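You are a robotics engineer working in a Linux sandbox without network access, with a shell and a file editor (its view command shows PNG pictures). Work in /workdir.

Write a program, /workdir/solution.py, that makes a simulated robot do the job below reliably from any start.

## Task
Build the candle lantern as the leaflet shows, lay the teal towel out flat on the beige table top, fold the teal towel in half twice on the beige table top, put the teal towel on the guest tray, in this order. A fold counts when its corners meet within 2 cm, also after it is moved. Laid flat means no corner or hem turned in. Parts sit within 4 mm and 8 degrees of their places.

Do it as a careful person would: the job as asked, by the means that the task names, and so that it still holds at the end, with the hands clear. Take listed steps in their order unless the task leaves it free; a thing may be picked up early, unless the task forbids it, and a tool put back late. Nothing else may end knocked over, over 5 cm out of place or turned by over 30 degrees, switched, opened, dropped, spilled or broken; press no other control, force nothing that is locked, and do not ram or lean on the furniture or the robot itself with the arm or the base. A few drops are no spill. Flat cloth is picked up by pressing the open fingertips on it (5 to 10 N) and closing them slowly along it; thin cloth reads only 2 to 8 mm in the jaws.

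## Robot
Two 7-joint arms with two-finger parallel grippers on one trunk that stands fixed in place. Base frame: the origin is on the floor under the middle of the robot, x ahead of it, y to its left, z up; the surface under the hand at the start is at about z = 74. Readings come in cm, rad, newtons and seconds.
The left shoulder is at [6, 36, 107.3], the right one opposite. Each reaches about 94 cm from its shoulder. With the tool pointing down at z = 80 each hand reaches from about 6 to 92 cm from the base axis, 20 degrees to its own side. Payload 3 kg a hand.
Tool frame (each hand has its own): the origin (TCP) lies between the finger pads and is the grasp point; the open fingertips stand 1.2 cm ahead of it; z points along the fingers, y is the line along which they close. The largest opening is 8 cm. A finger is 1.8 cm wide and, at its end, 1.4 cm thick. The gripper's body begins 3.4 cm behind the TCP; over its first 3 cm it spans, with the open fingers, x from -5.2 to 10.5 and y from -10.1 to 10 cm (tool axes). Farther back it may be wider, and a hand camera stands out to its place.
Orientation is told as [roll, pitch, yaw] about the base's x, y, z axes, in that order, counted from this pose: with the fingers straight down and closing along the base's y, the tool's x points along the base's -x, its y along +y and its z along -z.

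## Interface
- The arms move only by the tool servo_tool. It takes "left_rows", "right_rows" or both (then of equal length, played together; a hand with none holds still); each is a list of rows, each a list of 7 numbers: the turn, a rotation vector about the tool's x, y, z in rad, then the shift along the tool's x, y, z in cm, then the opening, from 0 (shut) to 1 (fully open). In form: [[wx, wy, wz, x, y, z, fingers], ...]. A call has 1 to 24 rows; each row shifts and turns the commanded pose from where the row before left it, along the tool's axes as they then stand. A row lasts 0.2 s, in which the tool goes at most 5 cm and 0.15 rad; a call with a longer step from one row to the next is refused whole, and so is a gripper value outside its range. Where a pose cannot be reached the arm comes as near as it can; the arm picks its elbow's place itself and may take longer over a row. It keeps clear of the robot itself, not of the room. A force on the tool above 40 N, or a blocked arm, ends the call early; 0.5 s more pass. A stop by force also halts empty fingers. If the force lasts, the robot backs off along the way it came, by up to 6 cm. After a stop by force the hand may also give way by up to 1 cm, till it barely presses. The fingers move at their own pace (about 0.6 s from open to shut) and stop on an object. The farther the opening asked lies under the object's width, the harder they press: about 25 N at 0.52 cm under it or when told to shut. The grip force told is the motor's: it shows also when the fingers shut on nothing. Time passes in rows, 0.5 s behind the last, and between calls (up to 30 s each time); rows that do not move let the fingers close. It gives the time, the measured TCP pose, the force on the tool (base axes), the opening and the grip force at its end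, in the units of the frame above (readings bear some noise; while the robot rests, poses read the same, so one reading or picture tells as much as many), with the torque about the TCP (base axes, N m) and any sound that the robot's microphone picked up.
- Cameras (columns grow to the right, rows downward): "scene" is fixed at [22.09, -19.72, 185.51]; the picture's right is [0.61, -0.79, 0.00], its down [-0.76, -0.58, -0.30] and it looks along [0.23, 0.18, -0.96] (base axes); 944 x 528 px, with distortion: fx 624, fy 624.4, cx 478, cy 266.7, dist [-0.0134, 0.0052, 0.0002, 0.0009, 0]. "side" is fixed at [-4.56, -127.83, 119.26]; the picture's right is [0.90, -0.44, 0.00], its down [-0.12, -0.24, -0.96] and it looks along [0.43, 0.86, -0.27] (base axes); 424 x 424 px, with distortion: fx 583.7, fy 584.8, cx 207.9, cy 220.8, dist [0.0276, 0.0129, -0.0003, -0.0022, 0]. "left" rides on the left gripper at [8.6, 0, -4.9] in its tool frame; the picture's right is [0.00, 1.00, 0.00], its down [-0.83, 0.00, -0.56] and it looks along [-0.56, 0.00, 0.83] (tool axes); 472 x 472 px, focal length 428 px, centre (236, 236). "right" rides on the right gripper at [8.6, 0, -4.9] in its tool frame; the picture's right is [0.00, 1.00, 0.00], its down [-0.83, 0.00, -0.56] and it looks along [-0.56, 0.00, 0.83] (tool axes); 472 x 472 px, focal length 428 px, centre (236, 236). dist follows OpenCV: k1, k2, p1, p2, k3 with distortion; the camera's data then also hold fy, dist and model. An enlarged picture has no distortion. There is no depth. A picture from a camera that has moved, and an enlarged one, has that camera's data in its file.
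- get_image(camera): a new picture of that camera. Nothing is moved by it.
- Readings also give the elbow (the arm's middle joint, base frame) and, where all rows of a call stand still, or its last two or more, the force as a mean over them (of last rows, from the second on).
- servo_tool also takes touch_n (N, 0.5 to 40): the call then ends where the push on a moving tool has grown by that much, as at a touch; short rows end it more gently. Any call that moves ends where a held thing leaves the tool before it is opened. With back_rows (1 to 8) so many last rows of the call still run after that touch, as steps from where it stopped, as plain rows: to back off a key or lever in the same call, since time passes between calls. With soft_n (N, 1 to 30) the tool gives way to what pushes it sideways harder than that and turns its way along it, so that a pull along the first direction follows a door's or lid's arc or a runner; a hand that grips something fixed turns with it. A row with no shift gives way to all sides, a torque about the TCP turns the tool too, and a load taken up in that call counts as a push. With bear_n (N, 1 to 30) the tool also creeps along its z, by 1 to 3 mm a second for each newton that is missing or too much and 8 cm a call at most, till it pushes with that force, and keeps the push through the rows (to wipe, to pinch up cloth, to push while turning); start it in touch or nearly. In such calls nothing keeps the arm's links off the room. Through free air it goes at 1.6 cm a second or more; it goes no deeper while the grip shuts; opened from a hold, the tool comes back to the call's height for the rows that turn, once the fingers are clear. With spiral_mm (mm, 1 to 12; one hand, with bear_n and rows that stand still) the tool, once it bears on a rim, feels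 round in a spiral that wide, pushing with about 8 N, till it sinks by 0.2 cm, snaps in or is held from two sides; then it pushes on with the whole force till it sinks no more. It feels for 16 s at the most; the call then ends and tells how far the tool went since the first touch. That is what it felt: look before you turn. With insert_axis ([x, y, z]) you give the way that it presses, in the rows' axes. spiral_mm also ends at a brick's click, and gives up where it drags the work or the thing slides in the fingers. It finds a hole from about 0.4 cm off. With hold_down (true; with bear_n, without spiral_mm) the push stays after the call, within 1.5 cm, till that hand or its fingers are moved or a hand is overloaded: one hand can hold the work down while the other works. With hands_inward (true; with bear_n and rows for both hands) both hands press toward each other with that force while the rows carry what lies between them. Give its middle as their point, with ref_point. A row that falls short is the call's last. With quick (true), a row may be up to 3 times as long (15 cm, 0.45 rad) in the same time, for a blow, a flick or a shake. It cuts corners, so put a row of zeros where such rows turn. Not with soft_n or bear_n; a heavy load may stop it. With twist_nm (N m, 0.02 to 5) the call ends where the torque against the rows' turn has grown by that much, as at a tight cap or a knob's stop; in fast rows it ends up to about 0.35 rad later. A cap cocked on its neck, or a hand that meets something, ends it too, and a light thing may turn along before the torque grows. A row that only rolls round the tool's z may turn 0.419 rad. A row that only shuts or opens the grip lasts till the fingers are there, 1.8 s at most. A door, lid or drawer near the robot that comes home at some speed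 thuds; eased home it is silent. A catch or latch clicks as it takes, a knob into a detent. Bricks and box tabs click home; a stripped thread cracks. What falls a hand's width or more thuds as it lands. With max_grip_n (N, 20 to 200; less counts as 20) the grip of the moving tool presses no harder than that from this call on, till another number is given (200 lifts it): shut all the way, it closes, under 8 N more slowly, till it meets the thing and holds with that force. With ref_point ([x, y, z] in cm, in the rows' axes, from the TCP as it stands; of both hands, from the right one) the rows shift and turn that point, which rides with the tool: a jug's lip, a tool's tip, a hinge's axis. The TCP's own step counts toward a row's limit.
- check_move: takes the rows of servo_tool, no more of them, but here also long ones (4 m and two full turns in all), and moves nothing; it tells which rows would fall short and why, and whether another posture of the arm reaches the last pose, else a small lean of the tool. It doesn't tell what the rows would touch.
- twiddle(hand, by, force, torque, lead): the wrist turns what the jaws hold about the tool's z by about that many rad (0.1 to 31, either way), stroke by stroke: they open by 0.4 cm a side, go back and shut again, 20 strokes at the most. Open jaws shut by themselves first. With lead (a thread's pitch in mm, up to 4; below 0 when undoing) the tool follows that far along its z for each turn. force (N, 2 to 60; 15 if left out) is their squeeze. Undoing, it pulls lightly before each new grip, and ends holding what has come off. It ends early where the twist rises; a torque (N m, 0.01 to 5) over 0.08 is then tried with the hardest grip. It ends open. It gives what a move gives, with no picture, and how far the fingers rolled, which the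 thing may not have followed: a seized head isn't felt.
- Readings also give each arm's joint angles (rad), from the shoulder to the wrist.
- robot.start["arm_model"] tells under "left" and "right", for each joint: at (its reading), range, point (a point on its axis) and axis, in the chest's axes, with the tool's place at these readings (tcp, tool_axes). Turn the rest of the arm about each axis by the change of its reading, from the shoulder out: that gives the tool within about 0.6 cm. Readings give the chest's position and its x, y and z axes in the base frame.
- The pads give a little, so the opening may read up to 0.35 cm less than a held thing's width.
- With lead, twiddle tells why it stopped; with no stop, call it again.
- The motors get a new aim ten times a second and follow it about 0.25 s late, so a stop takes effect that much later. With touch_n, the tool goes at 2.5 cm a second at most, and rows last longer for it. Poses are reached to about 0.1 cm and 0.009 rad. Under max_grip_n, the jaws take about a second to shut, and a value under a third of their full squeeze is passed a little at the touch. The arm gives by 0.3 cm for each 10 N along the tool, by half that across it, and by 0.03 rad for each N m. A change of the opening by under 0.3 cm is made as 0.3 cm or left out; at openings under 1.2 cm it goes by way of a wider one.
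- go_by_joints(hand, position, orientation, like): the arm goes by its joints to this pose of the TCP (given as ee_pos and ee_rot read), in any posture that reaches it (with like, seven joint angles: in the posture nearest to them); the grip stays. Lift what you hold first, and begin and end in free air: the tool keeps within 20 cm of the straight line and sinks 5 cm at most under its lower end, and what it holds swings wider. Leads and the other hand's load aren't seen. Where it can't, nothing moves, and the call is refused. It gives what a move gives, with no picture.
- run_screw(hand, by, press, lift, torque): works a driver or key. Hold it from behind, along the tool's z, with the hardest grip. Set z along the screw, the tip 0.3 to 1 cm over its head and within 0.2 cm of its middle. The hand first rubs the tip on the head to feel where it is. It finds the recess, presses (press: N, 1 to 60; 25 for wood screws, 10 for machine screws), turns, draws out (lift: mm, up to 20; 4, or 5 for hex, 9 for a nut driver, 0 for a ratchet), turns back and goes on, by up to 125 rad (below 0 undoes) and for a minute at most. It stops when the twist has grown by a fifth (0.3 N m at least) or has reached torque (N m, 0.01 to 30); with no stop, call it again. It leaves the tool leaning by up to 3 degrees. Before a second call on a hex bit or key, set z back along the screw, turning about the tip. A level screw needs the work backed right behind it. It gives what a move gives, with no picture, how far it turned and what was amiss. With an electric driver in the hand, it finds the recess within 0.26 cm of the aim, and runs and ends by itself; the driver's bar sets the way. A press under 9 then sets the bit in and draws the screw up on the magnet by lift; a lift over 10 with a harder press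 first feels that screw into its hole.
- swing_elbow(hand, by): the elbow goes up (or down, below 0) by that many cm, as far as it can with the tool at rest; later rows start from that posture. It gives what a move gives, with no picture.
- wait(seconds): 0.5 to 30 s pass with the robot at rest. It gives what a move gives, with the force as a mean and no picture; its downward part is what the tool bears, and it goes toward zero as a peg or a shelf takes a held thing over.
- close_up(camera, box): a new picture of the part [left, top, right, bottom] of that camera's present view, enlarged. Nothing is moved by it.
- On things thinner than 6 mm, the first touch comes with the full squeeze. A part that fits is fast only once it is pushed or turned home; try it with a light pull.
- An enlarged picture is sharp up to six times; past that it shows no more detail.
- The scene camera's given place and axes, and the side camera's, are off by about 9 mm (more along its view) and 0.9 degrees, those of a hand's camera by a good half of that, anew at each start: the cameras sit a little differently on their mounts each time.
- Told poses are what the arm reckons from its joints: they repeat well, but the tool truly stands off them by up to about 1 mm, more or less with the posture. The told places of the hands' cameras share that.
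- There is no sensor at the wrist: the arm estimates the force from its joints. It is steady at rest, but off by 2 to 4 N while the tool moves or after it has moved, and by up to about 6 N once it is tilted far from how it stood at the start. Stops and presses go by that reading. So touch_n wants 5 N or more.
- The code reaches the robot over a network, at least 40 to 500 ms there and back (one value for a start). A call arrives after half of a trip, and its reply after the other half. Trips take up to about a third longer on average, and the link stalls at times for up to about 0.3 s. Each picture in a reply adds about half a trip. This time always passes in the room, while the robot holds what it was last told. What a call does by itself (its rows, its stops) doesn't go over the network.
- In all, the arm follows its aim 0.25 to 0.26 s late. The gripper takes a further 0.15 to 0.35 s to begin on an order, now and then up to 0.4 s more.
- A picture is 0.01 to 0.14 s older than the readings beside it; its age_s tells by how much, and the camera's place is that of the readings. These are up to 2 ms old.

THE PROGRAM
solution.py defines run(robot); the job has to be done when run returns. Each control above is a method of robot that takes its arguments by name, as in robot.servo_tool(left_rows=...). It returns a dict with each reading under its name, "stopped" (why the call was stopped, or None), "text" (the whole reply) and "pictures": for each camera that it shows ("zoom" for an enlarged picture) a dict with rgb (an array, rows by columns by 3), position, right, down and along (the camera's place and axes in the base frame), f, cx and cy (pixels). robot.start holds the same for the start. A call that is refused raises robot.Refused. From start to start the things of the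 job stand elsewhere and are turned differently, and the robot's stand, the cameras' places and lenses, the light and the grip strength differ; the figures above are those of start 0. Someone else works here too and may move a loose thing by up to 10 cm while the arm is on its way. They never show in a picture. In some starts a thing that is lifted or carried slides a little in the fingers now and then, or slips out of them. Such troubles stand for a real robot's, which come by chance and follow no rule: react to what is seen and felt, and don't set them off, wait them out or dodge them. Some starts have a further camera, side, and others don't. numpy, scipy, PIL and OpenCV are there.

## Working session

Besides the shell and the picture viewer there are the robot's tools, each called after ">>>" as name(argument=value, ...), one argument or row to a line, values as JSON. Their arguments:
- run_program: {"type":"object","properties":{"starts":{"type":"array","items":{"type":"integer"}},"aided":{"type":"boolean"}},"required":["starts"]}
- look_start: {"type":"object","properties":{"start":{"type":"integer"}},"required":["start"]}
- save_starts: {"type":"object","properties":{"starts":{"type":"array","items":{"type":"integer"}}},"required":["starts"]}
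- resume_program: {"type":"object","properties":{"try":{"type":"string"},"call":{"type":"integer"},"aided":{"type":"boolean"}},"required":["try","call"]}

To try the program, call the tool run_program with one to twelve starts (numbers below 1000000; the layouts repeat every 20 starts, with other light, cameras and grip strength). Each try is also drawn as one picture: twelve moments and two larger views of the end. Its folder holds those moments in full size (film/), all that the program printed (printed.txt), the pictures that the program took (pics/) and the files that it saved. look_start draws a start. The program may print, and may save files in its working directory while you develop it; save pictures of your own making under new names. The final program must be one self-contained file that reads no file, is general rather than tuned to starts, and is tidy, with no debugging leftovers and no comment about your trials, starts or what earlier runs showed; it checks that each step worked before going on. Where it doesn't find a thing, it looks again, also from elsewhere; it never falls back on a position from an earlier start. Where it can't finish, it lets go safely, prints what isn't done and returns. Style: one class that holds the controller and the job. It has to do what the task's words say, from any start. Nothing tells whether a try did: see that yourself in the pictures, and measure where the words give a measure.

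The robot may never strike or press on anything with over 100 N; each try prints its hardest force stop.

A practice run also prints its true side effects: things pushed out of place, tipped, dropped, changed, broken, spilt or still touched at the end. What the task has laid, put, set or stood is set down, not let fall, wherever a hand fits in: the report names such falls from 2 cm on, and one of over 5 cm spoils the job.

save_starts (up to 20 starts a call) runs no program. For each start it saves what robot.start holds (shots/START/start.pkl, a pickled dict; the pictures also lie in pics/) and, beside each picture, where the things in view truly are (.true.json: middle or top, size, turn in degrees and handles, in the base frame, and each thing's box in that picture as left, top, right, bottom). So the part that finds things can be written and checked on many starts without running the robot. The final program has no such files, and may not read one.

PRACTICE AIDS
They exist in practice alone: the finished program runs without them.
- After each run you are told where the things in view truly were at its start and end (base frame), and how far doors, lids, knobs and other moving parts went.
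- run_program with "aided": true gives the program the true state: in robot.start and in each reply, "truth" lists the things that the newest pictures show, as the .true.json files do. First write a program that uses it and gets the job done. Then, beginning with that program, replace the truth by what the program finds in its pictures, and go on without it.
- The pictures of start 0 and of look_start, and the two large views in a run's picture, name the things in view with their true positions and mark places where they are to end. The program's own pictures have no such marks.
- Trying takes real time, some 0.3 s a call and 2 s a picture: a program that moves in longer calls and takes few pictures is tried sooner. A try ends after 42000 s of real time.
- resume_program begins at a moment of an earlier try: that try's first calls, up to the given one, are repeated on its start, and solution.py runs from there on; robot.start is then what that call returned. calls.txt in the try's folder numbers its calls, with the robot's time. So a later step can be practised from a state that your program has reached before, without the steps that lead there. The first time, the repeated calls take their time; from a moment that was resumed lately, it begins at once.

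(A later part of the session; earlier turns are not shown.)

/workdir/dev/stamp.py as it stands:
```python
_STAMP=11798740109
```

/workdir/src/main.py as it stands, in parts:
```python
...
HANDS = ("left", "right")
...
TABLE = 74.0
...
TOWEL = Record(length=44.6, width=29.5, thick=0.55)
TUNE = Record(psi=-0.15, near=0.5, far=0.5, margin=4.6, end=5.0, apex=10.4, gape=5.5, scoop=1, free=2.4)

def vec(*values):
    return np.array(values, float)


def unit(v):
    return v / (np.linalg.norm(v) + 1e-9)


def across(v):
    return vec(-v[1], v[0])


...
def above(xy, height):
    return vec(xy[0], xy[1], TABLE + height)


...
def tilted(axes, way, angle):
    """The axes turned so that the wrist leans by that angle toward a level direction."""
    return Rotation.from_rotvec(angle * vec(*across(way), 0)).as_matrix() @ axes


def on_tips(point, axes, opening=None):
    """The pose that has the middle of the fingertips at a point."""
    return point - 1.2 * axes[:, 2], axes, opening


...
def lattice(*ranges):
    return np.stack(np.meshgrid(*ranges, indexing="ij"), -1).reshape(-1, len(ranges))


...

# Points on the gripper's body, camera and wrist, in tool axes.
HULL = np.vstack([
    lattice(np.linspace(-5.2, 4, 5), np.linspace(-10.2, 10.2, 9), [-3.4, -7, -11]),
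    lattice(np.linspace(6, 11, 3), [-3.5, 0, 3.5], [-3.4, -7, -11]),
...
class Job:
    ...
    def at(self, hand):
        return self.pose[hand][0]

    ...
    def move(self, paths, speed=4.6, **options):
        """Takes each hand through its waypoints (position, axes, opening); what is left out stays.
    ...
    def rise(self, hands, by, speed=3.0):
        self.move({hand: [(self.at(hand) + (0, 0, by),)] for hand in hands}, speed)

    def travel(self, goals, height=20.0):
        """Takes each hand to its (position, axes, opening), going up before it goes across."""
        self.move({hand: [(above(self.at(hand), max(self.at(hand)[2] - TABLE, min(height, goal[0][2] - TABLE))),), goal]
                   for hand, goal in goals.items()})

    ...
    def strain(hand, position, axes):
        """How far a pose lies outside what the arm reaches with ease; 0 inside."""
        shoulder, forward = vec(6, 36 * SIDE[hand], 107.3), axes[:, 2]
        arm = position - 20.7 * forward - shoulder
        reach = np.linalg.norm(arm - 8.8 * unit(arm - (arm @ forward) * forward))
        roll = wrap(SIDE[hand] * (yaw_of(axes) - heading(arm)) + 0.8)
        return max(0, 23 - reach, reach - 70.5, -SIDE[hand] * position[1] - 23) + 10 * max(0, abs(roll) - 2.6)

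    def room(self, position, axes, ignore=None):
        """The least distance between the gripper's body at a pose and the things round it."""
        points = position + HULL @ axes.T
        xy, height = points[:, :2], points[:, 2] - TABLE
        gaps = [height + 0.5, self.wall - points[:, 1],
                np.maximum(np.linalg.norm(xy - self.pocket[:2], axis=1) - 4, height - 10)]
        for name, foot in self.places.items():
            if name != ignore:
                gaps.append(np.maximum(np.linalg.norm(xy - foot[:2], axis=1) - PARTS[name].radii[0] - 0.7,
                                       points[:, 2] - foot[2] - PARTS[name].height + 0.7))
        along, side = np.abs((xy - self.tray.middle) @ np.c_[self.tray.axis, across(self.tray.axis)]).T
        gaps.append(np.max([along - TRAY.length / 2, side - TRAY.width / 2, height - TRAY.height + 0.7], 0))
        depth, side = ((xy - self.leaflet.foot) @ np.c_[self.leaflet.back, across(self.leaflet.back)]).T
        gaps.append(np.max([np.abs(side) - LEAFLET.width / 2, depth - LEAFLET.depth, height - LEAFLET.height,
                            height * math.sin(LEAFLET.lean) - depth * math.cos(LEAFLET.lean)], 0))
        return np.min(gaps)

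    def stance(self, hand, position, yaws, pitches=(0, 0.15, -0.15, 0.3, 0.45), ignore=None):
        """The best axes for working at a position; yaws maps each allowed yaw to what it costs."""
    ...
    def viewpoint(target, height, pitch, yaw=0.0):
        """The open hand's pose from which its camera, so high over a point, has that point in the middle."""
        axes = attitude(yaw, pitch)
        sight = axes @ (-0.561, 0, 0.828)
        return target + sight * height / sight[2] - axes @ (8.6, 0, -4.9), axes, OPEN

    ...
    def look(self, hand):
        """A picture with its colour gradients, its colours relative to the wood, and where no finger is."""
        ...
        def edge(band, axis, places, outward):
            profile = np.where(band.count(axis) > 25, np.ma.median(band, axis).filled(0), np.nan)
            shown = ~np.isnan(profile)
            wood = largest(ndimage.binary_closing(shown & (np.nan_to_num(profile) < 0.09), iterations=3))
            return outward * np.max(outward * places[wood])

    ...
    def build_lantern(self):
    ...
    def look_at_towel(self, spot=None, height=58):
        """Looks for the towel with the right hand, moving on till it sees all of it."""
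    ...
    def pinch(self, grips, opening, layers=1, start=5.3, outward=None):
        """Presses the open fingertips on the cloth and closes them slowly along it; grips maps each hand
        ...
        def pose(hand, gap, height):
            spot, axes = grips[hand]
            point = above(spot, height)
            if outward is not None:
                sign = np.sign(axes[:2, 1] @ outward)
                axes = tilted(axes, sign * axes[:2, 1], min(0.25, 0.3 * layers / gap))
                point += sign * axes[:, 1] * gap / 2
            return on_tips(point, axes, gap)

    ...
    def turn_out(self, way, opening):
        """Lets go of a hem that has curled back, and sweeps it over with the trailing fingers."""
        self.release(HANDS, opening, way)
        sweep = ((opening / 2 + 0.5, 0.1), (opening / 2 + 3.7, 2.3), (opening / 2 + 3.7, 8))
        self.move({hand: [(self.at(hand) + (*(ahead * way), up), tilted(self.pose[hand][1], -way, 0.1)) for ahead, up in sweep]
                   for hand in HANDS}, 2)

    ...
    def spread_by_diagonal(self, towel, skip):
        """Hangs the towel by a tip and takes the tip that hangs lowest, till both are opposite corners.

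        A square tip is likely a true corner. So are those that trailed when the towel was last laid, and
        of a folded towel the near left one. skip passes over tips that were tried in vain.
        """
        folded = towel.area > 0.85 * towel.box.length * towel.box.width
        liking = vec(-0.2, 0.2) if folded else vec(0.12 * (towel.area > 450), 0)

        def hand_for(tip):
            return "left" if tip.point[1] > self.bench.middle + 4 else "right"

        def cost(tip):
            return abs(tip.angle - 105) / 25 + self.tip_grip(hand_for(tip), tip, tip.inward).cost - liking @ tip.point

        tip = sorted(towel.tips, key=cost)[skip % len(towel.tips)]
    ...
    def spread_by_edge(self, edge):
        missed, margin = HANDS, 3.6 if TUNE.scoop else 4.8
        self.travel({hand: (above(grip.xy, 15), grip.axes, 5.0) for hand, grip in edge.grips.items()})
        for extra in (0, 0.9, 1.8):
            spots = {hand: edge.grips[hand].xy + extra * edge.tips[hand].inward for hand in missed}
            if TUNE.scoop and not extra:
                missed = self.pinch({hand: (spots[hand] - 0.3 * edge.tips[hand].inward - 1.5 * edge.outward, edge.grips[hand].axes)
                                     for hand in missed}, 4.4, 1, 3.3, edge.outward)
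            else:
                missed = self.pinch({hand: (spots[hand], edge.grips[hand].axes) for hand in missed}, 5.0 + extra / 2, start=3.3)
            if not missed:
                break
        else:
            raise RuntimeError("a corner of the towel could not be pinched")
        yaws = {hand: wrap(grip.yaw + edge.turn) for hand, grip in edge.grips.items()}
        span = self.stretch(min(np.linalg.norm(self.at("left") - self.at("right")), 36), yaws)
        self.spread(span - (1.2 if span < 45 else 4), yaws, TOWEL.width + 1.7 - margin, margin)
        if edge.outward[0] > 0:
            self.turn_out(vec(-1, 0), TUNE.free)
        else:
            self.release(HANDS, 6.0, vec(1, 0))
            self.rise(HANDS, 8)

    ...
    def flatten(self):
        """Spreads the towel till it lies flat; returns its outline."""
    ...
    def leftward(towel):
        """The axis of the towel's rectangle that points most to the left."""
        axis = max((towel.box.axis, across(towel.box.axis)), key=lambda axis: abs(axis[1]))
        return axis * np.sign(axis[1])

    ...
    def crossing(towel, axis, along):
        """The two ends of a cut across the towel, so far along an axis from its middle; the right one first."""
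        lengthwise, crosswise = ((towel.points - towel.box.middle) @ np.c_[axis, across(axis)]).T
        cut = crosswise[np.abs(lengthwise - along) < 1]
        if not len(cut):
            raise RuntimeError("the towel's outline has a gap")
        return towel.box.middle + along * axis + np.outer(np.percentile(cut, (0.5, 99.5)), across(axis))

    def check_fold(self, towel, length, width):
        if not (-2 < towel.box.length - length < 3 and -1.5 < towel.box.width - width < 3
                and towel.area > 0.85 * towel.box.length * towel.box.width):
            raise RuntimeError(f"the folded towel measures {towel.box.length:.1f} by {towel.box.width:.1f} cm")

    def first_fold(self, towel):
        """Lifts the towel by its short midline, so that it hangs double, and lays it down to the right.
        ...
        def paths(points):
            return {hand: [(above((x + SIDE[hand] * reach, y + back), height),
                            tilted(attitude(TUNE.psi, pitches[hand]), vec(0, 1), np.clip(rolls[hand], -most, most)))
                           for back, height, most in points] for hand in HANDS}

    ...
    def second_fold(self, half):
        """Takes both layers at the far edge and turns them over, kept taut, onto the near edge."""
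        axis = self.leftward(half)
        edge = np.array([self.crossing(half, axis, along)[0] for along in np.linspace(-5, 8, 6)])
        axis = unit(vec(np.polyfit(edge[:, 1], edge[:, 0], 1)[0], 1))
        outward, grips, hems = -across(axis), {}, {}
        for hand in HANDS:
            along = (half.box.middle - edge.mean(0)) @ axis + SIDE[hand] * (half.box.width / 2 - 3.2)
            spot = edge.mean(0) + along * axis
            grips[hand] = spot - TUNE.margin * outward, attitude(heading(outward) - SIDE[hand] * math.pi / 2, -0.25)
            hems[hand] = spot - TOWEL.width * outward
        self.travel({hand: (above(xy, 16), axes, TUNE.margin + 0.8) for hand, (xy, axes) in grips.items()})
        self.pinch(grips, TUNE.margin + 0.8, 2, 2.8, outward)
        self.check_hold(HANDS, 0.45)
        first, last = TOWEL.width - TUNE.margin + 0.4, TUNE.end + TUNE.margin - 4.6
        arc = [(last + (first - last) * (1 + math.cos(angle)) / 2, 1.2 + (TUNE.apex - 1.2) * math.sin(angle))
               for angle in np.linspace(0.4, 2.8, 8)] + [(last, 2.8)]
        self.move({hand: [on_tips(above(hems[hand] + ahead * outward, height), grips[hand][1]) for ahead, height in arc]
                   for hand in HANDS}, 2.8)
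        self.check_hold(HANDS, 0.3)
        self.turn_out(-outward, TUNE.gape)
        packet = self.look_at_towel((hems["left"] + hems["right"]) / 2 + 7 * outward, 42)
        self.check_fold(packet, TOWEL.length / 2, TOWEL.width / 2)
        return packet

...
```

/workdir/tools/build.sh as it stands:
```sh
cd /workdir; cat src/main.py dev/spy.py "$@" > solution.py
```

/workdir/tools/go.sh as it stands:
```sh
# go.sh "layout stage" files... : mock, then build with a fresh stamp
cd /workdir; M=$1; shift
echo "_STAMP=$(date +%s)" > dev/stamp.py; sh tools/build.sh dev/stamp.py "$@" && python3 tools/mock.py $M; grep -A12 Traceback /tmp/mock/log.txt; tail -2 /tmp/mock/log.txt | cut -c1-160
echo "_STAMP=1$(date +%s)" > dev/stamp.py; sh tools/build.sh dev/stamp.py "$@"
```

View /workdir/v/a.png

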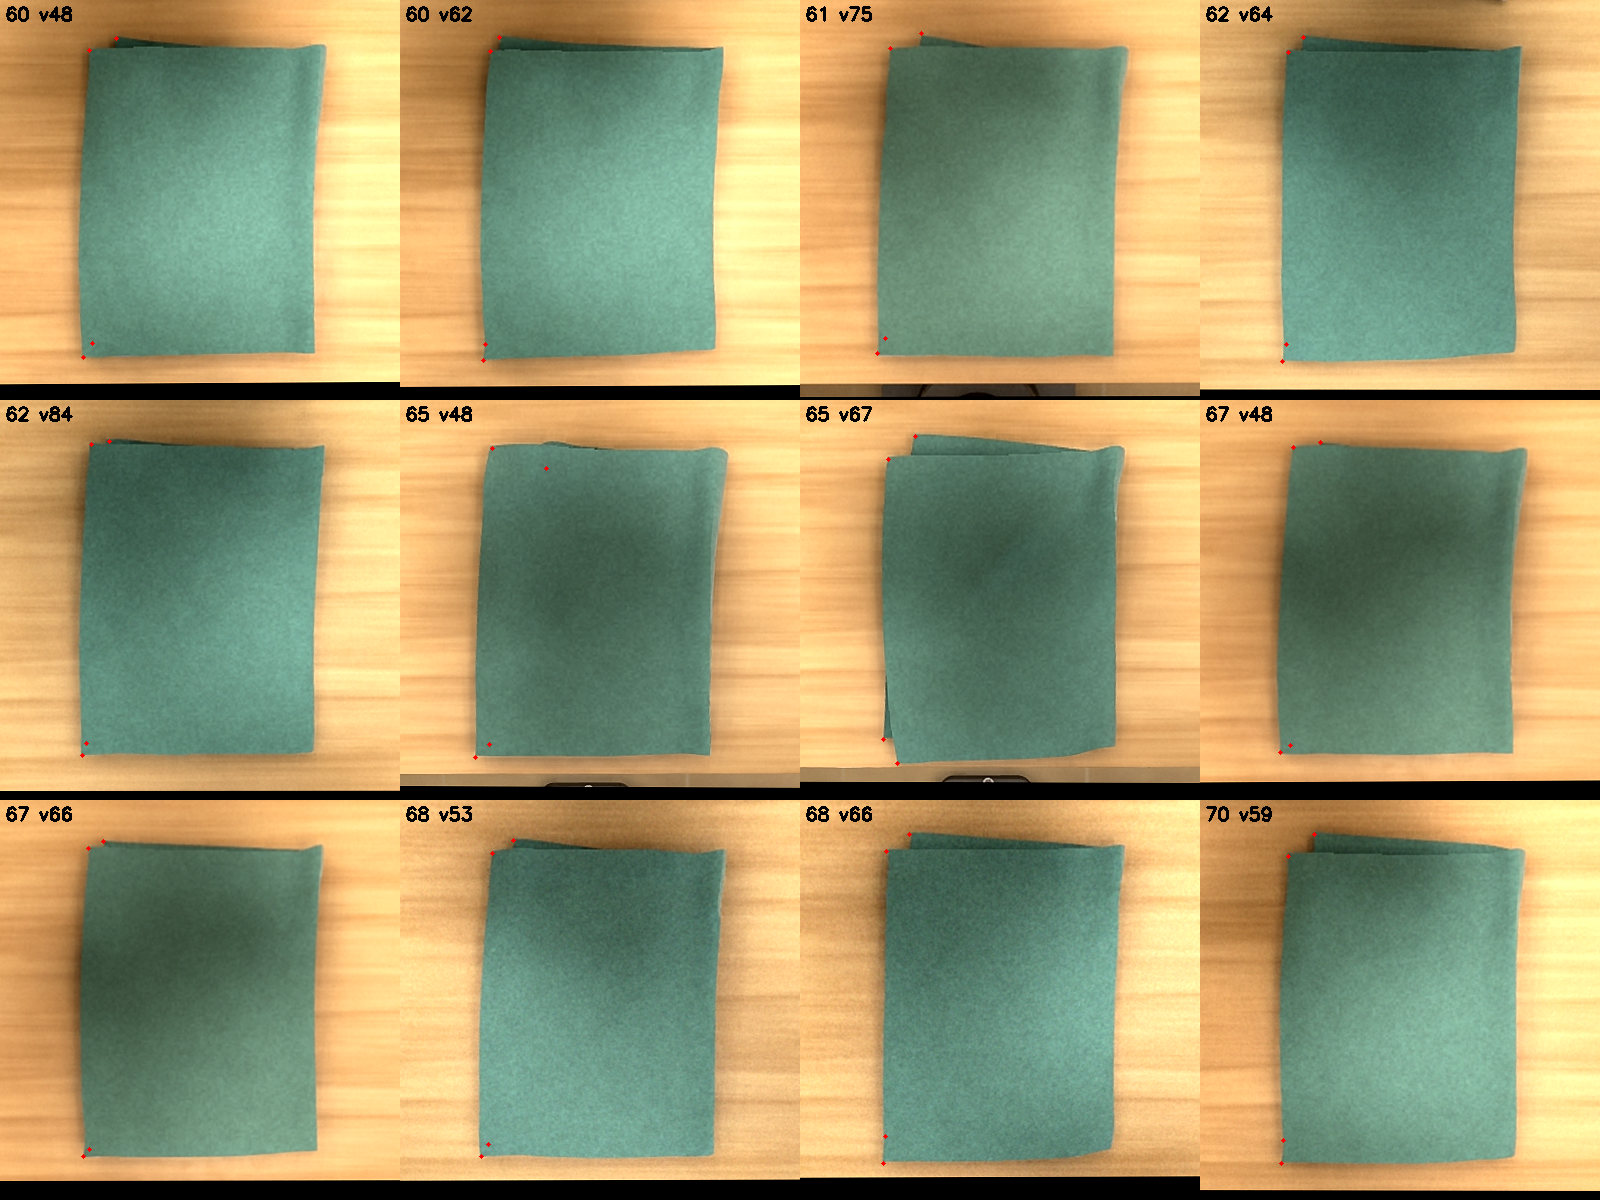

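```bash
cd /workdir; cp src/main.py src/main_v3.py; python3 - <<'E'
s=open('src/main.py').read()
def rep(a,b):
    global s
    assert s.count(a)==1,(s.count(a),a); s=s.replace(a,b)
rep("TUNE = Record(psi=-0.15, near=0.5, far=0.5, margin=4.6, end=5.0, apex=10.4, gape=5.5, scoop=1, free=2.4)",
    "TUNE = Record(psi=-0.15, near=0.6, far=-0.1, margin=4.6, end=5.0, apex=10.4, gape=3.2, extra=1.5, drift=0.0)")
rep('''# Points on the gripper's body, camera and wrist, in tool axes.
HULL = np.vstack([
''','''# Points on the open fingers, and on the gripper's body, camera and wrist, in tool axes.
FINGERS = lattice([-0.9, 0.9], [-5.4, 5.4], [1.2, -1])
HULL = np.vstack([
''')
rep('''        """The least distance between the gripper's body at a pose and the things round it."""
        points = position + HULL @ axes.T
        xy, height = points[:, :2], points[:, 2] - TABLE
        gaps = [height + 0.5, self.wall - points[:, 1],
''','''        """The least distance between the open gripper at a pose and the things round it."""
        points = position + np.vstack([FINGERS, HULL]) @ axes.T
        xy, height = points[:, :2], points[:, 2] - TABLE
        gaps = [height[len(FINGERS):] + 0.5, self.wall - points[:, 1],
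''')
rep("        return np.min(gaps)\n","        return min(map(np.min, gaps))\n")
rep("axes = tilted(axes, sign * axes[:2, 1], min(0.25, 0.3 * layers / gap))","axes = tilted(axes, sign * axes[:2, 1], min(0.25, 0.3 * layers / gap) if layers > 1 else 0.08)")
rep('''        A square tip is likely a true corner. So are those that trailed when the towel was last laid, and
        of a folded towel the near left one. skip passes over tips that were tried in vain.
''','''        A square tip is likely a true corner. So are those that trailed when the towel was last laid, and
        of a folded towel the near left one; of a heap, one toward the right hand is preferred. skip passes
        over tips that were tried in vain.
''')
rep("liking = vec(-0.2, 0.2) if folded else vec(0.12 * (towel.area > 450), 0)","liking = vec(-0.2, 0.2) if folded else vec(0.12, 0) if towel.area > 450 else vec(0.03, -0.06)")
rep("missed, margin = HANDS, 3.6 if TUNE.scoop else 4.8","missed, margin = HANDS, 3.6")
rep('''            if TUNE.scoop and not extra:
                missed = self.pinch({hand: (spots[hand] - 0.3 * edge.tips[hand].inward - 1.5 * edge.outward, edge.grips[hand].axes)
                                     for hand in missed}, 4.4, 1, 3.3, edge.outward)
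            else:
                missed = self.pinch({hand: (spots[hand], edge.grips[hand].axes) for hand in missed}, 5.0 + extra / 2, start=3.3)
''','''            if extra:
                missed = self.pinch({hand: (spots[hand], edge.grips[hand].axes) for hand in missed}, 5.0 + extra / 2, start=3.3)
            else:
                missed = self.pinch({hand: (spots[hand] - 0.3 * edge.tips[hand].inward - 1.5 * edge.outward, edge.grips[hand].axes)
                                     for hand in missed}, 4.4, 1, 3.3, edge.outward)
''')
rep("self.turn_out(vec(-1, 0), TUNE.free)","self.turn_out(vec(-1, 0), 2.4)")
rep("SIDE[hand] * (half.box.width / 2 - 3.2)","SIDE[hand] * (half.box.width / 2 - (4.0 if hand == \"left\" else 3.2))")
rep('''        first, last = TOWEL.width - TUNE.margin + 0.4, TUNE.end + TUNE.margin - 4.6
        arc = [(last + (first - last) * (1 + math.cos(angle)) / 2, 1.2 + (TUNE.apex - 1.2) * math.sin(angle))
               for angle in np.linspace(0.4, 2.8, 8)] + [(last, 2.8)]
        self.move({hand: [on_tips(above(hems[hand] + ahead * outward, height), grips[hand][1]) for ahead, height in arc]
                   for hand in HANDS}, 2.8)
''','''        first, paths = TOWEL.width - TUNE.margin + 0.4, {}
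        for hand in HANDS:
            last = TUNE.end + TUNE.margin - 4.6 + TUNE.extra * (hand == "right")
            arc = [((1 + math.cos(angle)) / 2, 1.2 + (TUNE.apex - 1.2) * math.sin(angle))
                   for angle in np.linspace(0.4, 2.8, 8)] + [(0, 2.8)]
            paths[hand] = [on_tips(above(hems[hand] + (last + (first - last) * share) * outward + (1 - share) * TUNE.drift * axis,
                                         height), grips[hand][1]) for share, height in arc]
        self.move(paths, 2.8)
''')
rep("if not (-2 < towel.box.length - length < 3 and","if not (-2 < towel.box.length - length < 3.5 and")
open('src/main.py','w').write(s)
E
cat > dev/b2.py <<'E'
import os, random, json
_CAP=660
_R=random.Random(os.urandom(8))
_O=[0,1,2,3]
def _K(j): return np.array(j.robot.truth.get('teal towel',{}).get('own_corners',np.zeros((4,3))))-[0,0,74]
def _L(j): return _K(j)[_O]
def _rec(j,tag,**k): print('DATA',json.dumps(dict(tag=tag,t=j.state['t'],v=j.robot.n,K=_K(j).round(2).tolist(),O=[int(o) for o in _O],top=round(j.robot.truth['teal towel'].get('top_z',74)-74,2),**k)),flush=True)
def _draw(R): TUNE.__dict__.update(psi=R.uniform(-.2,-.08),near=R.uniform(.5,.75),far=R.uniform(-.3,.1),margin=4.6,end=R.uniform(4.3,5.1),apex=R.uniform(10,10.8),gape=R.choice([3.2,3.2,4.2]),extra=R.uniform(.5,2.5),drift=0.)
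def _stroke(j,name,xy,shift,height,hand='right'):
    xy=np.array(xy[:2],float); shift=vec(*shift); st=j.stance(hand,above(xy,2),{0:0},(0,-.12,-.25)); ax=st.axes; h=height+.9*abs(math.sin(st.pitch))
    P=lambda p,z:on_tips(above(p,z),ax,0)
    far=np.linalg.norm(j.at(hand)[:2]-xy)>14 or j.at(hand)[2]>90
    if far: j.travel({hand:P(xy,8)})
    j.move({hand:[P(xy,6.),P(xy,h+1.3)]},3)
    hit=j.move({hand:[P(xy,h)]},.45,touch_n=9); z=j.at(hand)[2]-74-1.2*math.cos(st.pitch)-.9*abs(math.sin(st.pitch)); f0=j.state[hand+'_wrist_force']
    if hit: h=j.at(hand)[2]-74-1.2*math.cos(st.pitch)-.1
    A=_L(j); j.move({hand:[P(xy+shift,h)]},.6); f1=j.state[hand+'_wrist_force']; B=_L(j)
    j.move({hand:[P(xy+shift,h+1),P(xy+shift,6)]},2.2)
    _rec(j,'stroke',name=name,xy=xy.round(2).tolist(),shift=shift.round(2).tolist(),h=height,z=round(z,2),hit=hit,f0=f0,f1=f1,pitch=st.pitch,A=A.round(2).tolist(),B=B.round(2).tolist())
def _snap(j,xy,views):
    for h,p,y in views:
        pose=j.viewpoint(above(xy,1),h,p,y)
        if j.strain('right',*pose[:2])<1: j.travel({'right':pose}); j.robot.stack.append('snap'); j.look('right'); j.robot.stack.pop()
def _half(j,half):
    R=_R; L0=_L(j); ax=j.leftward(half); out=-across(ax)
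    sp={e:j.crossing(half,out,s*11.5)[0] for e,s in(('n',-1),('f',1))}
    for i in range(8):
        L=_L(j); n,f=(L[1]-L[0])[:2],(L[2]-L[3])[:2]; ex=-1.2-(n[0]+f[0])/2; ey={'n':-.5-n[1],'f':-.1-f[1]}; C={'n':L[1,:2],'f':L[2,:2]}; I={'n':1,'f':-1}; opts=[]
        if abs(ex)>.35:
            s=np.sign(ex); e,o=('f','n') if s<0 else('n','f'); a=min(abs(ex)+.4,2)
            opts+=[('side',C[e]+(-s*(.9+1.2),-2.5),(s*(1.2+a),0),R.choice([.62,.72,.82]))]*3
            opts+=[('dragx',C[o]+(-s*2.5,-2.5),(s*(a+.5),0),R.choice([.85,1.0,1.1,1.2]))]*2
        for e in 'nf':
            if abs(ey[e])>.5:
                s=np.sign(ey[e]); a=min(abs(ey[e])+.5,2.2); d=(L-L0)[0 if e=='n' else 3,:2]
                opts+=[('roll'+e,sp[e]+d+(0,2.2 if s<0 else 1.0),(0,s*(a+1)),R.choice([1.25,1.5,1.75]))]*2
                opts+=[('dragy'+e,C[e]+(I[e]*3,-3),(0,s*(a+.5)),R.choice([.85,1.0,1.1,1.2]))]
                if s<0: opts+=[('hem'+e,C[e]+(I[e]*3,1.4+1.4),(0,-1.4-a),R.choice([.62,.72,.82]))]*2
        if not opts: break
        _stroke(j,*R.choice(opts))
def _packet(j,p):
    R=_R; ax=j.leftward(p); out=-across(ax); L0=_L(j); nose=j.crossing(p,ax,7.5)[0]; spine=j.crossing(p,out,-3.5)[0]
    names=['drag','drag','drag','inx','iny','nose','spine','iron','hard']; R.shuffle(names)
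    for nm in names:
        L=_L(j); d=(L-L0)[0,:2]; w=unit((L[2]-L[3])[:2]); top=j.robot.truth['teal towel'].get('top_z',78)-74
        if nm=='drag': _stroke(j,nm,L[3,:2]+R.choice([(2.5,-2.5),(2.5,-2.5),(5,-4)]),R.choice([2*w,2*w,(0,2),(-2,0)]),R.choice([2.1,2.25,2.4]))
        if nm=='hard': _stroke(j,nm,L[3,:2]+(2.5,-2.5),2*w,1.7)
        if nm=='inx': _stroke(j,nm,L[2,:2]+(-2.1,-2),(1.2+1.3,0),R.choice([.7,1.0,1.25]))
        if nm=='iny': _stroke(j,nm,L[2,:2]+(2.5,2.6),(0,-1.2-1.3),R.choice([.7,1.0,1.25]))
        if nm=='nose': _stroke(j,nm,nose+d+(-1.5,0),R.choice([(-2.5,0),(-2,1.5)]),R.choice([2.3,2.7]))
        if nm=='spine': _stroke(j,nm,spine+d+(0,1.5),(0,2.5),R.choice([2.4,2.8]))
        if nm=='iron': _stroke(j,nm,nose+d+(-1.5,1),(0,-.3),1.7)
def _job(j):
    global _CAP
    j.build_lantern(); _CAP=j.state['t']+330
    _draw(_R); towel=j.flatten(); K=_K(j); o=np.argsort(K[:,1]); b=sorted(o[:2],key=lambda i:K[i,0]); t=sorted(o[2:],key=lambda i:K[i,0]); _O[:]=[b[0],t[0],t[1],b[1]]
    _rec(j,'flat',**{k:round(v,2) for k,v in vars(TUNE).items()}); _CAP=j.state['t']+260
    try: half=j.first_fold(towel)
    finally: _rec(j,'half')
    _snap(j,_L(j)[1,:2],[(20,.55,0)])
    _half(j,half); half=j.look_at_towel(_L(j)[:,:2].mean(0)-(0,11),50); _rec(j,'half2')
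    try: p=j.second_fold(half)
    finally: _rec(j,'packet')
    _snap(j,_L(j)[:,:2].mean(0),[(20,.58,0),(15,-.1,.8)])
    _packet(j,p); _snap(j,_L(j)[:,:2].mean(0),[(20,.58,0)]); _rec(j,'packet2')
E
TRUTH=1 sh tools/go.sh "18" dev/b2.py; grep -c stroke /tmp/mock/log.txt; grep -n "SHORT\|RAISED" /tmp/mock/log.txt | head
```

```text
DATA {"tag": "packet2", "t": 427.1000000000007, "v": 49, "K": [[67.6, 22.5, 0.3], [38.3, 22.3, 0.3], [38.6, -22.3, 0.3], [68.1, -22.0, 0.3]], "O": [2, 1, 0, 3],
END 427.1000000000007 real 5
17
```

```bash
cd /workdir; python3 - <<'E'
s=open('dev/b2.py').read()
s=s.replace("def _snap(","""_st=_stroke
def _stroke(j,*a):
    try: _st(j,*a)
    except RuntimeError as e:
        print('STROKE FAILED',a[0],e)
        try: j.rise(['right'],5)
        except RuntimeError: pass
def _snap(""",1)
open('dev/b2.py','w').write(s)
E
TRUTH=1 sh tools/go.sh "18" dev/b2.py
```

```text
DATA {"tag": "packet2", "t": 429.1000000000008, "v": 49, "K": [[67.6, 22.5, 0.3], [38.3, 22.3, 0.3], [38.6, -22.3, 0.3], [68.1, -22.0, 0.3]], "O": [2, 1, 0, 3],
END 429.1000000000008 real 5
```

>>> run_program(
  starts=[80,81,83,84,86,88,89,91,92,94,96,99],
  aided=true,
)

```text
start 80: the program ran to its end; ended at 533 s after 245 calls; force stops 0; side effects: gt towel is still touched; picture: runs/042_start80/film.png
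truly, at the start (base frame, cm): brass candle cup middle [47.4, 36.3, 75.1], turned 120.0 degrees; votive candle middle [33.4, 17.6, 76.7], turned 42.0 degrees; amber glass chimney middle [50.2, 21.9, 78.2], turned -113.0 degrees; teal towel middle [50.0, -12.5, 76.1], its own corners [[43.2, -10.2, 74.3], [52.0, 0.3, 75.0], [60.7, -22.1, 74.3], [38.8, -16.4, 75.2]], 27% lying open; beige table top top [63.4, -14.0, 74.0], turned -90.0 degrees; guest tray top [46.9, -48.5, 74.6], turned -90.0 degrees; guest tray middle [50.4, -48.5, 75.1], turned -90.0 degrees; leaflet middle [84.0, 0.4, 87.3], turned -92.0 degrees
truly, at the end (base frame, cm): brass candle cup middle [64.0, -48.5, 75.7], turned -14.0 degrees; votive candle middle [64.1, -48.4, 77.7], turned 42.0 degrees; amber glass chimney middle [64.0, -48.5, 79.2], turned -112.0 degrees; teal towel middle [50.9, -8.7, 113.8], its own corners [[57.3, -9.0, 91.8], [47.3, -9.6, 92.0], [49.1, -7.9, 125.1], [48.3, -12.5, 120.1]], 11% lying open; beige table top top [63.4, -14.0, 74.0], turned -90.0 degrees; guest tray top [46.9, -48.5, 74.6], turned -90.0 degrees; guest tray middle [50.5, -48.5, 75.1], turned -90.0 degrees

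start 81: the program ran to its end; ended at 690 s after 349 calls; force stops 0; side effects: none; picture: runs/042_start81/film.png
truly, at the start (base frame, cm): brass candle cup middle [36.4, 31.9, 75.1], turned 126.0 degrees; votive candle middle [48.8, 30.5, 76.7], turned -69.0 degrees; amber glass chimney middle [63.9, 37.5, 78.2], turned 77.0 degrees; teal towel middle [49.1, -7.9, 76.0], its own corners [[45.3, -1.7, 74.3], [59.5, 0.4, 74.8], [49.2, -21.9, 74.3], [38.0, -3.1, 75.2]], 29% lying open; beige table top top [63.4, -9.0, 74.0], turned -90.0 degrees; guest tray top [46.9, -43.5, 74.6], turned -90.0 degrees; guest tray middle [50.4, -43.5, 75.1], turned -90.0 degrees; leaflet middle [81.0, 9.8, 87.3], turned -75.0 degrees
truly, at the end (base frame, cm): brass candle cup middle [63.7, -43.8, 75.7], turned 131.0 degrees; votive candle middle [63.8, -43.8, 77.7], turned -63.0 degrees; amber glass chimney middle [63.7, -43.8, 79.2], turned 75.0 degrees; teal towel middle [37.0, -3.0, 75.1], its own corners [[27.9, 6.4, 75.5], [28.6, 6.6, 74.8], [29.3, 6.5, 74.3], [30.0, 6.7, 76.4]], 27% lying open; beige table top top [63.4, -9.0, 74.0], turned -90.0 degrees; guest tray top [46.8, -43.6, 74.6], turned -90.0 degrees

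start 83: the program ran to its end; ended at 570 s after 280 calls; force stops 1, the hardest at 40 N; side effects: none; picture: runs/042_start83/film.png
truly, at the start (base frame, cm): brass candle cup middle [50.6, 40.7, 75.1], turned 177.0 degrees; votive candle middle [66.4, 25.8, 76.7], turned 173.0 degrees; amber glass chimney middle [48.2, 25.6, 78.2], turned -119.0 degrees; teal towel middle [63.6, -11.4, 76.0], its own corners [[57.9, -7.9, 74.3], [67.7, 1.0, 74.7], [70.8, -23.5, 74.3], [51.0, -14.4, 74.6]], 28% lying open; beige table top top [73.4, -9.0, 74.0], turned -90.0 degrees; guest tray top [56.9, -43.5, 74.6], turned -90.0 degrees; guest tray middle [60.4, -43.5, 75.1], turned -90.0 degrees
truly, at the end (base frame, cm): brass candle cup middle [74.0, -43.5, 75.7], turned 143.0 degrees; votive candle middle [74.0, -43.6, 77.7], turned 171.0 degrees; amber glass chimney middle [74.0, -43.5, 79.2], turned -120.0 degrees; teal towel middle [54.8, -0.3, 74.6], its own corners [[69.5, 9.5, 74.9], [39.9, 10.1, 74.3], [42.4, 12.6, 74.3], [71.6, 8.5, 74.3]], 53% lying open; beige table top top [73.4, -9.0, 74.0], turned -90.0 degrees; guest tray top [56.9, -43.5, 74.6], turned -90.0 degrees; leaflet middle [85.3, 3.0, 87.3], turned -91.0 degrees; guest tray middle [60.4, -43.5, 75.1], turned -90.0 degrees

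start 84: the program ran to its end; ended at 549 s after 264 calls; force stops 2, the hardest at 47 N; side effects: gt towel is still touched; picture: runs/042_start84/film.png
truly, at the start (base frame, cm): brass candle cup middle [37.7, 37.5, 75.1], turned -103.0 degrees; votive candle middle [43.4, 45.9, 76.7], turned -49.0 degrees; amber glass chimney middle [55.9, 36.2, 78.2], turned 3.0 degrees; teal towel middle [41.7, 2.3, 76.0], its own corners [[37.0, 6.9, 74.3], [49.7, 12.5, 74.7], [45.3, -13.3, 74.3], [30.0, 3.9, 74.8]], 29% lying open; beige table top top [58.4, 1.0, 74.0], turned -90.0 degrees; guest tray top [41.9, -33.5, 74.6], turned -90.0 degrees; guest tray middle [45.4, -33.5, 75.1], turned -90.0 degrees; leaflet middle [76.2, 13.8, 87.3], turned -96.0 degrees
truly, at the end (base frame, cm): brass candle cup middle [58.9, -33.5, 75.7], turned -149.0 degrees; votive candle middle [58.9, -33.5, 77.7], turned -47.0 degrees; amber glass chimney middle [58.8, -33.5, 79.2], turned 4.0 degrees; teal towel middle [37.8, 7.8, 74.4], its own corners [[23.9, 27.2, 77.5], [47.9, 30.3, 74.3], [53.1, -13.7, 74.3], [23.6, -14.1, 74.3]], 93% lying open; beige table top top [58.4, 1.0, 74.0], turned -90.0 degrees; guest tray top [41.9, -33.5, 74.6], turned -90.0 degrees; guest tray middle [45.4, -33.5, 75.1], turned -90.0 degrees; leaflet middle [76.2, 13.8, 87.3], turned -96.0 degrees

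start 86: the program ran to its end; ended at 626 s after 317 calls; force stops 0; side effects: none; picture: runs/042_start86/film.png
truly, at the start (base frame, cm): brass candle cup middle [65.6, 37.3, 75.1], turned 106.0 degrees; votive candle middle [69.2, 21.6, 76.7], turned 121.0 degrees; amber glass chimney middle [48.1, 29.2, 78.2], turned 104.0 degrees; teal towel middle [63.7, 0.0, 76.1], its own corners [[60.2, 6.1, 74.3], [74.1, 8.2, 75.3], [62.6, -13.5, 74.3], [52.6, 4.2, 74.4]], 27% lying open; beige table top top [73.4, -4.0, 74.0], turned -90.0 degrees; guest tray top [56.9, -38.5, 74.6], turned -90.0 degrees; guest tray middle [60.4, -38.5, 75.1], turned -90.0 degrees; leaflet middle [87.7, 13.2, 87.3], turned -79.0 degrees
truly, at the end (base frame, cm): brass candle cup middle [74.3, -38.2, 75.7], turned 106.0 degrees; votive candle middle [74.4, -38.2, 77.7], turned 121.0 degrees; amber glass chimney middle [74.2, -38.1, 79.2], turned 105.0 degrees; teal towel middle [46.0, 1.0, 75.1], its own corners [[38.4, 11.3, 75.4], [38.8, 11.7, 74.6], [39.8, 12.1, 74.3], [39.2, 10.8, 76.8]], 27% lying open; beige table top top [73.4, -4.0, 74.0], turned -90.0 degrees; guest tray top [57.2, -38.2, 74.6], turned -90.0 degrees; leaflet middle [87.7, 13.2, 87.3], turned -79.0 degrees

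start 88: the program ran to its end; ended at 623 s after 317 calls; force stops 0; side effects: none; picture: runs/042_start88/film.png
truly, at the start (base frame, cm): brass candle cup middle [31.5, 19.7, 75.1], turned 111.0 degrees; votive candle middle [56.5, 39.4, 76.7], turned -72.0 degrees; amber glass chimney middle [45.5, 51.8, 78.2], turned -46.0 degrees; teal towel middle [45.7, 2.8, 75.9], its own corners [[39.6, 6.0, 74.3], [48.4, 15.5, 74.8], [53.3, -9.6, 74.3], [33.1, -0.5, 75.0]], 29% lying open; beige table top top [58.4, 1.0, 74.0], turned -90.0 degrees; guest tray top [41.9, -33.5, 74.6], turned -90.0 degrees; leaflet middle [77.2, 6.5, 87.3], turned -101.0 degrees; guest tray middle [45.4, -33.5, 75.1], turned -90.0 degrees
truly, at the end (base frame, cm): brass candle cup middle [59.0, -33.4, 75.7], turned 111.0 degrees; votive candle middle [59.1, -33.4, 77.7], turned -73.0 degrees; amber glass chimney middle [59.0, -33.4, 79.2], turned -46.0 degrees; teal towel middle [32.0, 4.3, 75.1], its own corners [[21.1, 11.2, 75.1], [22.2, 13.3, 75.0], [22.6, 13.7, 74.3], [23.5, 11.5, 77.2]], 28% lying open; beige table top top [58.4, 1.0, 74.0], turned -90.0 degrees; guest tray top [41.9, -33.5, 74.6], turned -90.0 degrees

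start 89: the program ran to its end; ended at 632 s after 243 calls; force stops 0; side effects: none; picture: runs/042_start89/film.png
truly, at the start (base frame, cm): brass candle cup middle [56.5, 41.6, 75.1], turned 63.0 degrees; votive candle middle [57.9, 30.3, 76.7], turned 9.0 degrees; amber glass chimney middle [69.7, 27.4, 78.2], turned -159.0 degrees; teal towel middle [54.2, -8.4, 76.1], its own corners [[47.6, -5.0, 74.3], [57.6, 4.5, 75.0], [61.8, -19.8, 74.3], [43.4, -10.6, 75.7]], 29% lying open; beige table top top [68.4, -9.0, 74.0], turned -90.0 degrees; guest tray top [51.9, -43.5, 74.6], turned -90.0 degrees; guest tray middle [55.4, -43.5, 75.1], turned -90.0 degrees; leaflet middle [80.8, -1.4, 87.3], turned -92.0 degrees
truly, at the end (base frame, cm): brass candle cup middle [69.0, -42.7, 75.7], turned 119.0 degrees; votive candle middle [69.1, -42.6, 77.7], turned 8.0 degrees; amber glass chimney middle [69.1, -42.7, 79.2], turned -159.0 degrees; teal towel middle [48.1, 1.2, 74.3], its own corners [[60.3, 23.8, 75.3], [31.5, 21.8, 73.5], [34.5, -21.1, 74.9], [64.1, -20.5, 74.3]], 99% lying open; beige table top top [68.4, -9.0, 74.0], turned -90.0 degrees; guest tray top [52.0, -42.9, 74.6], turned -90.0 degrees; guest tray middle [55.6, -42.9, 75.1], turned -90.0 degrees

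start 91: the program ran to its end; ended at 663 s after 344 calls; force stops 0; side effects: none; picture: runs/042_start91/film.png
truly, at the start (base frame, cm): brass candle cup middle [45.2, 34.3, 75.1], turned 75.0 degrees; votive candle middle [57.8, 26.4, 76.7], turned -149.0 degrees; amber glass chimney middle [74.9, 35.7, 78.2], turned -176.0 degrees; teal towel middle [54.7, 2.2, 76.1], its own corners [[48.8, 5.8, 74.3], [58.1, 14.7, 74.6], [61.9, -9.7, 74.3], [43.1, 1.2, 74.8]], 28% lying open; beige table top top [68.4, 1.0, 74.0], turned -90.0 degrees; guest tray top [51.9, -33.5, 74.6], turned -90.0 degrees; guest tray middle [55.4, -33.5, 75.1], turned -90.0 degrees; leaflet middle [87.9, 5.2, 87.3], turned -85.0 degrees
truly, at the end (base frame, cm): brass candle cup middle [69.0, -33.5, 75.7], turned 75.0 degrees; votive candle middle [69.0, -33.5, 77.7], turned -147.0 degrees; amber glass chimney middle [69.0, -33.4, 79.2], turned -165.0 degrees; teal towel middle [44.0, 3.9, 75.2], its own corners [[34.1, 12.8, 75.8], [35.0, 13.8, 74.5], [35.8, 12.7, 74.3], [36.4, 12.4, 76.7]], 28% lying open; beige table top top [68.4, 1.0, 74.0], turned -90.0 degrees; guest tray top [51.9, -33.5, 74.6], turned -90.0 degrees

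start 92: the program ran to its end; ended at 541 s after 266 calls; force stops 0; side effects: none; picture: runs/042_start92/film.png
truly, at the start (base frame, cm): brass candle cup middle [50.3, 28.3, 75.1], turned -128.0 degrees; votive candle middle [53.5, 47.1, 76.7], turned 121.0 degrees; amber glass chimney middle [62.3, 39.9, 78.2], turned 136.0 degrees; teal towel middle [60.5, -1.6, 76.0], its own corners [[54.4, 1.8, 74.3], [64.3, 10.9, 74.8], [69.2, -14.7, 74.3], [48.2, -5.3, 74.6]], 30% lying open; beige table top top [68.4, -4.0, 74.0], turned -90.0 degrees; guest tray top [51.9, -38.5, 74.6], turned -90.0 degrees; guest tray middle [55.4, -38.5, 75.1], turned -90.0 degrees; leaflet middle [86.6, -6.3, 87.3], turned -84.0 degrees
truly, at the end (base frame, cm): brass candle cup middle [68.8, -38.6, 75.7], turned -129.0 degrees; votive candle middle [68.9, -38.5, 77.7], turned 143.0 degrees; amber glass chimney middle [68.9, -38.7, 79.2], turned 135.0 degrees; teal towel middle [44.1, 2.3, 75.0], its own corners [[56.9, 7.5, 74.4], [41.5, 27.1, 74.7], [48.2, -3.1, 74.3], [34.0, -15.3, 75.0]], 44% lying open; beige table top top [68.4, -4.0, 74.0], turned -90.0 degrees; guest tray top [51.8, -38.5, 74.6], turned -90.0 degrees; guest tray middle [55.4, -38.5, 75.1], turned -90.0 degrees

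start 94: the program ran to its end; ended at 574 s after 281 calls; force stops 0; side effects: gt towel is still touched; picture: runs/042_start94/film.png
truly, at the start (base frame, cm): brass candle cup middle [54.2, 28.6, 75.1], turned -85.0 degrees; votive candle middle [71.6, 33.5, 76.7], turned 105.0 degrees; amber glass chimney middle [69.9, 23.5, 78.2], turned -22.0 degrees; teal towel middle [70.1, -18.7, 76.0], its own corners [[66.2, -13.2, 74.3], [80.2, -9.8, 75.0], [71.9, -34.5, 74.3], [56.8, -17.1, 77.0]], 30% lying open; guest tray top [61.9, -48.5, 74.6], turned -90.0 degrees; guest tray middle [65.4, -48.5, 75.1], turned -90.0 degrees
truly, at the end (base frame, cm): brass candle cup middle [79.0, -48.4, 75.7], turned -83.0 degrees; votive candle middle [79.0, -48.5, 77.7], turned -162.0 degrees; amber glass chimney middle [79.0, -48.4, 79.2], turned -21.0 degrees; teal towel middle [63.4, 10.2, 110.2], its own corners [[65.4, 6.7, 110.4], [59.1, 7.6, 129.3], [59.6, 6.5, 93.9], [69.0, 14.3, 85.1]], 14% lying open; beige table top top [78.4, -14.0, 74.0], turned -90.0 degrees; guest tray top [61.9, -48.5, 74.6], turned -90.0 degrees

start 96: the program ran to its end; ended at 613 s after 310 calls; force stops 0; side effects: gt towel is still touched; picture: runs/042_start96/film.png
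truly, at the start (base frame, cm): brass candle cup middle [41.3, 46.2, 75.1], turned 93.0 degrees; votive candle middle [58.3, 35.6, 76.7], turned -162.0 degrees; amber glass chimney middle [39.0, 28.6, 78.2], turned -161.0 degrees; teal towel middle [64.4, -5.8, 76.1], its own corners [[58.0, -3.8, 74.3], [65.6, 7.1, 75.2], [75.4, -17.2, 74.3], [53.6, -10.0, 75.3]], 28% lying open; beige table top top [68.4, -4.0, 74.0], turned -90.0 degrees; guest tray top [51.9, -38.5, 74.6], turned -90.0 degrees; guest tray middle [55.4, -38.5, 75.1], turned -90.0 degrees; leaflet middle [87.6, 14.5, 87.3], turned -84.0 degrees
truly, at the end (base frame, cm): brass candle cup middle [69.0, -38.4, 75.7], turned 112.0 degrees; votive candle middle [69.1, -38.3, 77.7], turned -161.0 degrees; amber glass chimney middle [69.0, -38.3, 79.2], turned -165.0 degrees; teal towel middle [53.0, 20.8, 80.9], its own corners [[48.7, 28.7, 88.9], [51.2, 34.8, 86.3], [52.1, 6.5, 74.2], [49.6, 7.7, 74.2]], 28% lying open; beige table top top [68.4, -4.0, 74.0], turned -90.0 degrees; guest tray top [51.9, -38.5, 74.6], turned -90.0 degrees; leaflet middle [87.6, 14.5, 87.3], turned -84.0 degrees

start 99: the program ran to its end; ended at 79 s after 50 calls; force stops 0; side effects: none; picture: runs/042_start99/film.png
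truly, at the start (base frame, cm): brass candle cup middle [56.5, 21.8, 75.1], turned -158.0 degrees; votive candle middle [41.8, 36.8, 76.7], turned 57.0 degrees; amber glass chimney middle [40.5, 22.6, 78.2], turned -159.0 degrees; teal towel middle [54.9, -3.2, 76.2], its own corners [[48.2, -1.8, 74.3], [55.8, 9.7, 75.1], [65.3, -12.2, 74.3], [44.5, -7.7, 75.3]], 27% lying open; beige table top top [63.4, -9.0, 74.0], turned -90.0 degrees; guest tray top [46.9, -43.5, 74.6], turned -90.0 degrees; leaflet middle [77.7, -0.1, 87.3], turned -102.0 degrees; guest tray middle [50.4, -43.5, 75.1], turned -90.0 degrees
truly, at the end (base frame, cm): brass candle cup middle [56.5, 21.8, 75.1], turned -158.0 degrees; votive candle middle [41.8, 36.8, 76.7], turned 57.0 degrees; amber glass chimney middle [40.5, 22.6, 78.2], turned -159.0 degrees; teal towel middle [54.9, -3.2, 76.2], its own corners [[48.2, -1.8, 74.3], [55.8, 9.7, 75.1], [65.3, -12.2, 74.3], [44.5, -7.7, 75.3]], 27% lying open; beige table top top [63.4, -9.0, 74.0], turned -90.0 degrees; guest tray top [46.9, -43.5, 74.6], turned -90.0 degrees; leaflet middle [77.7, -0.1, 87.3], turned -102.0 degrees
```

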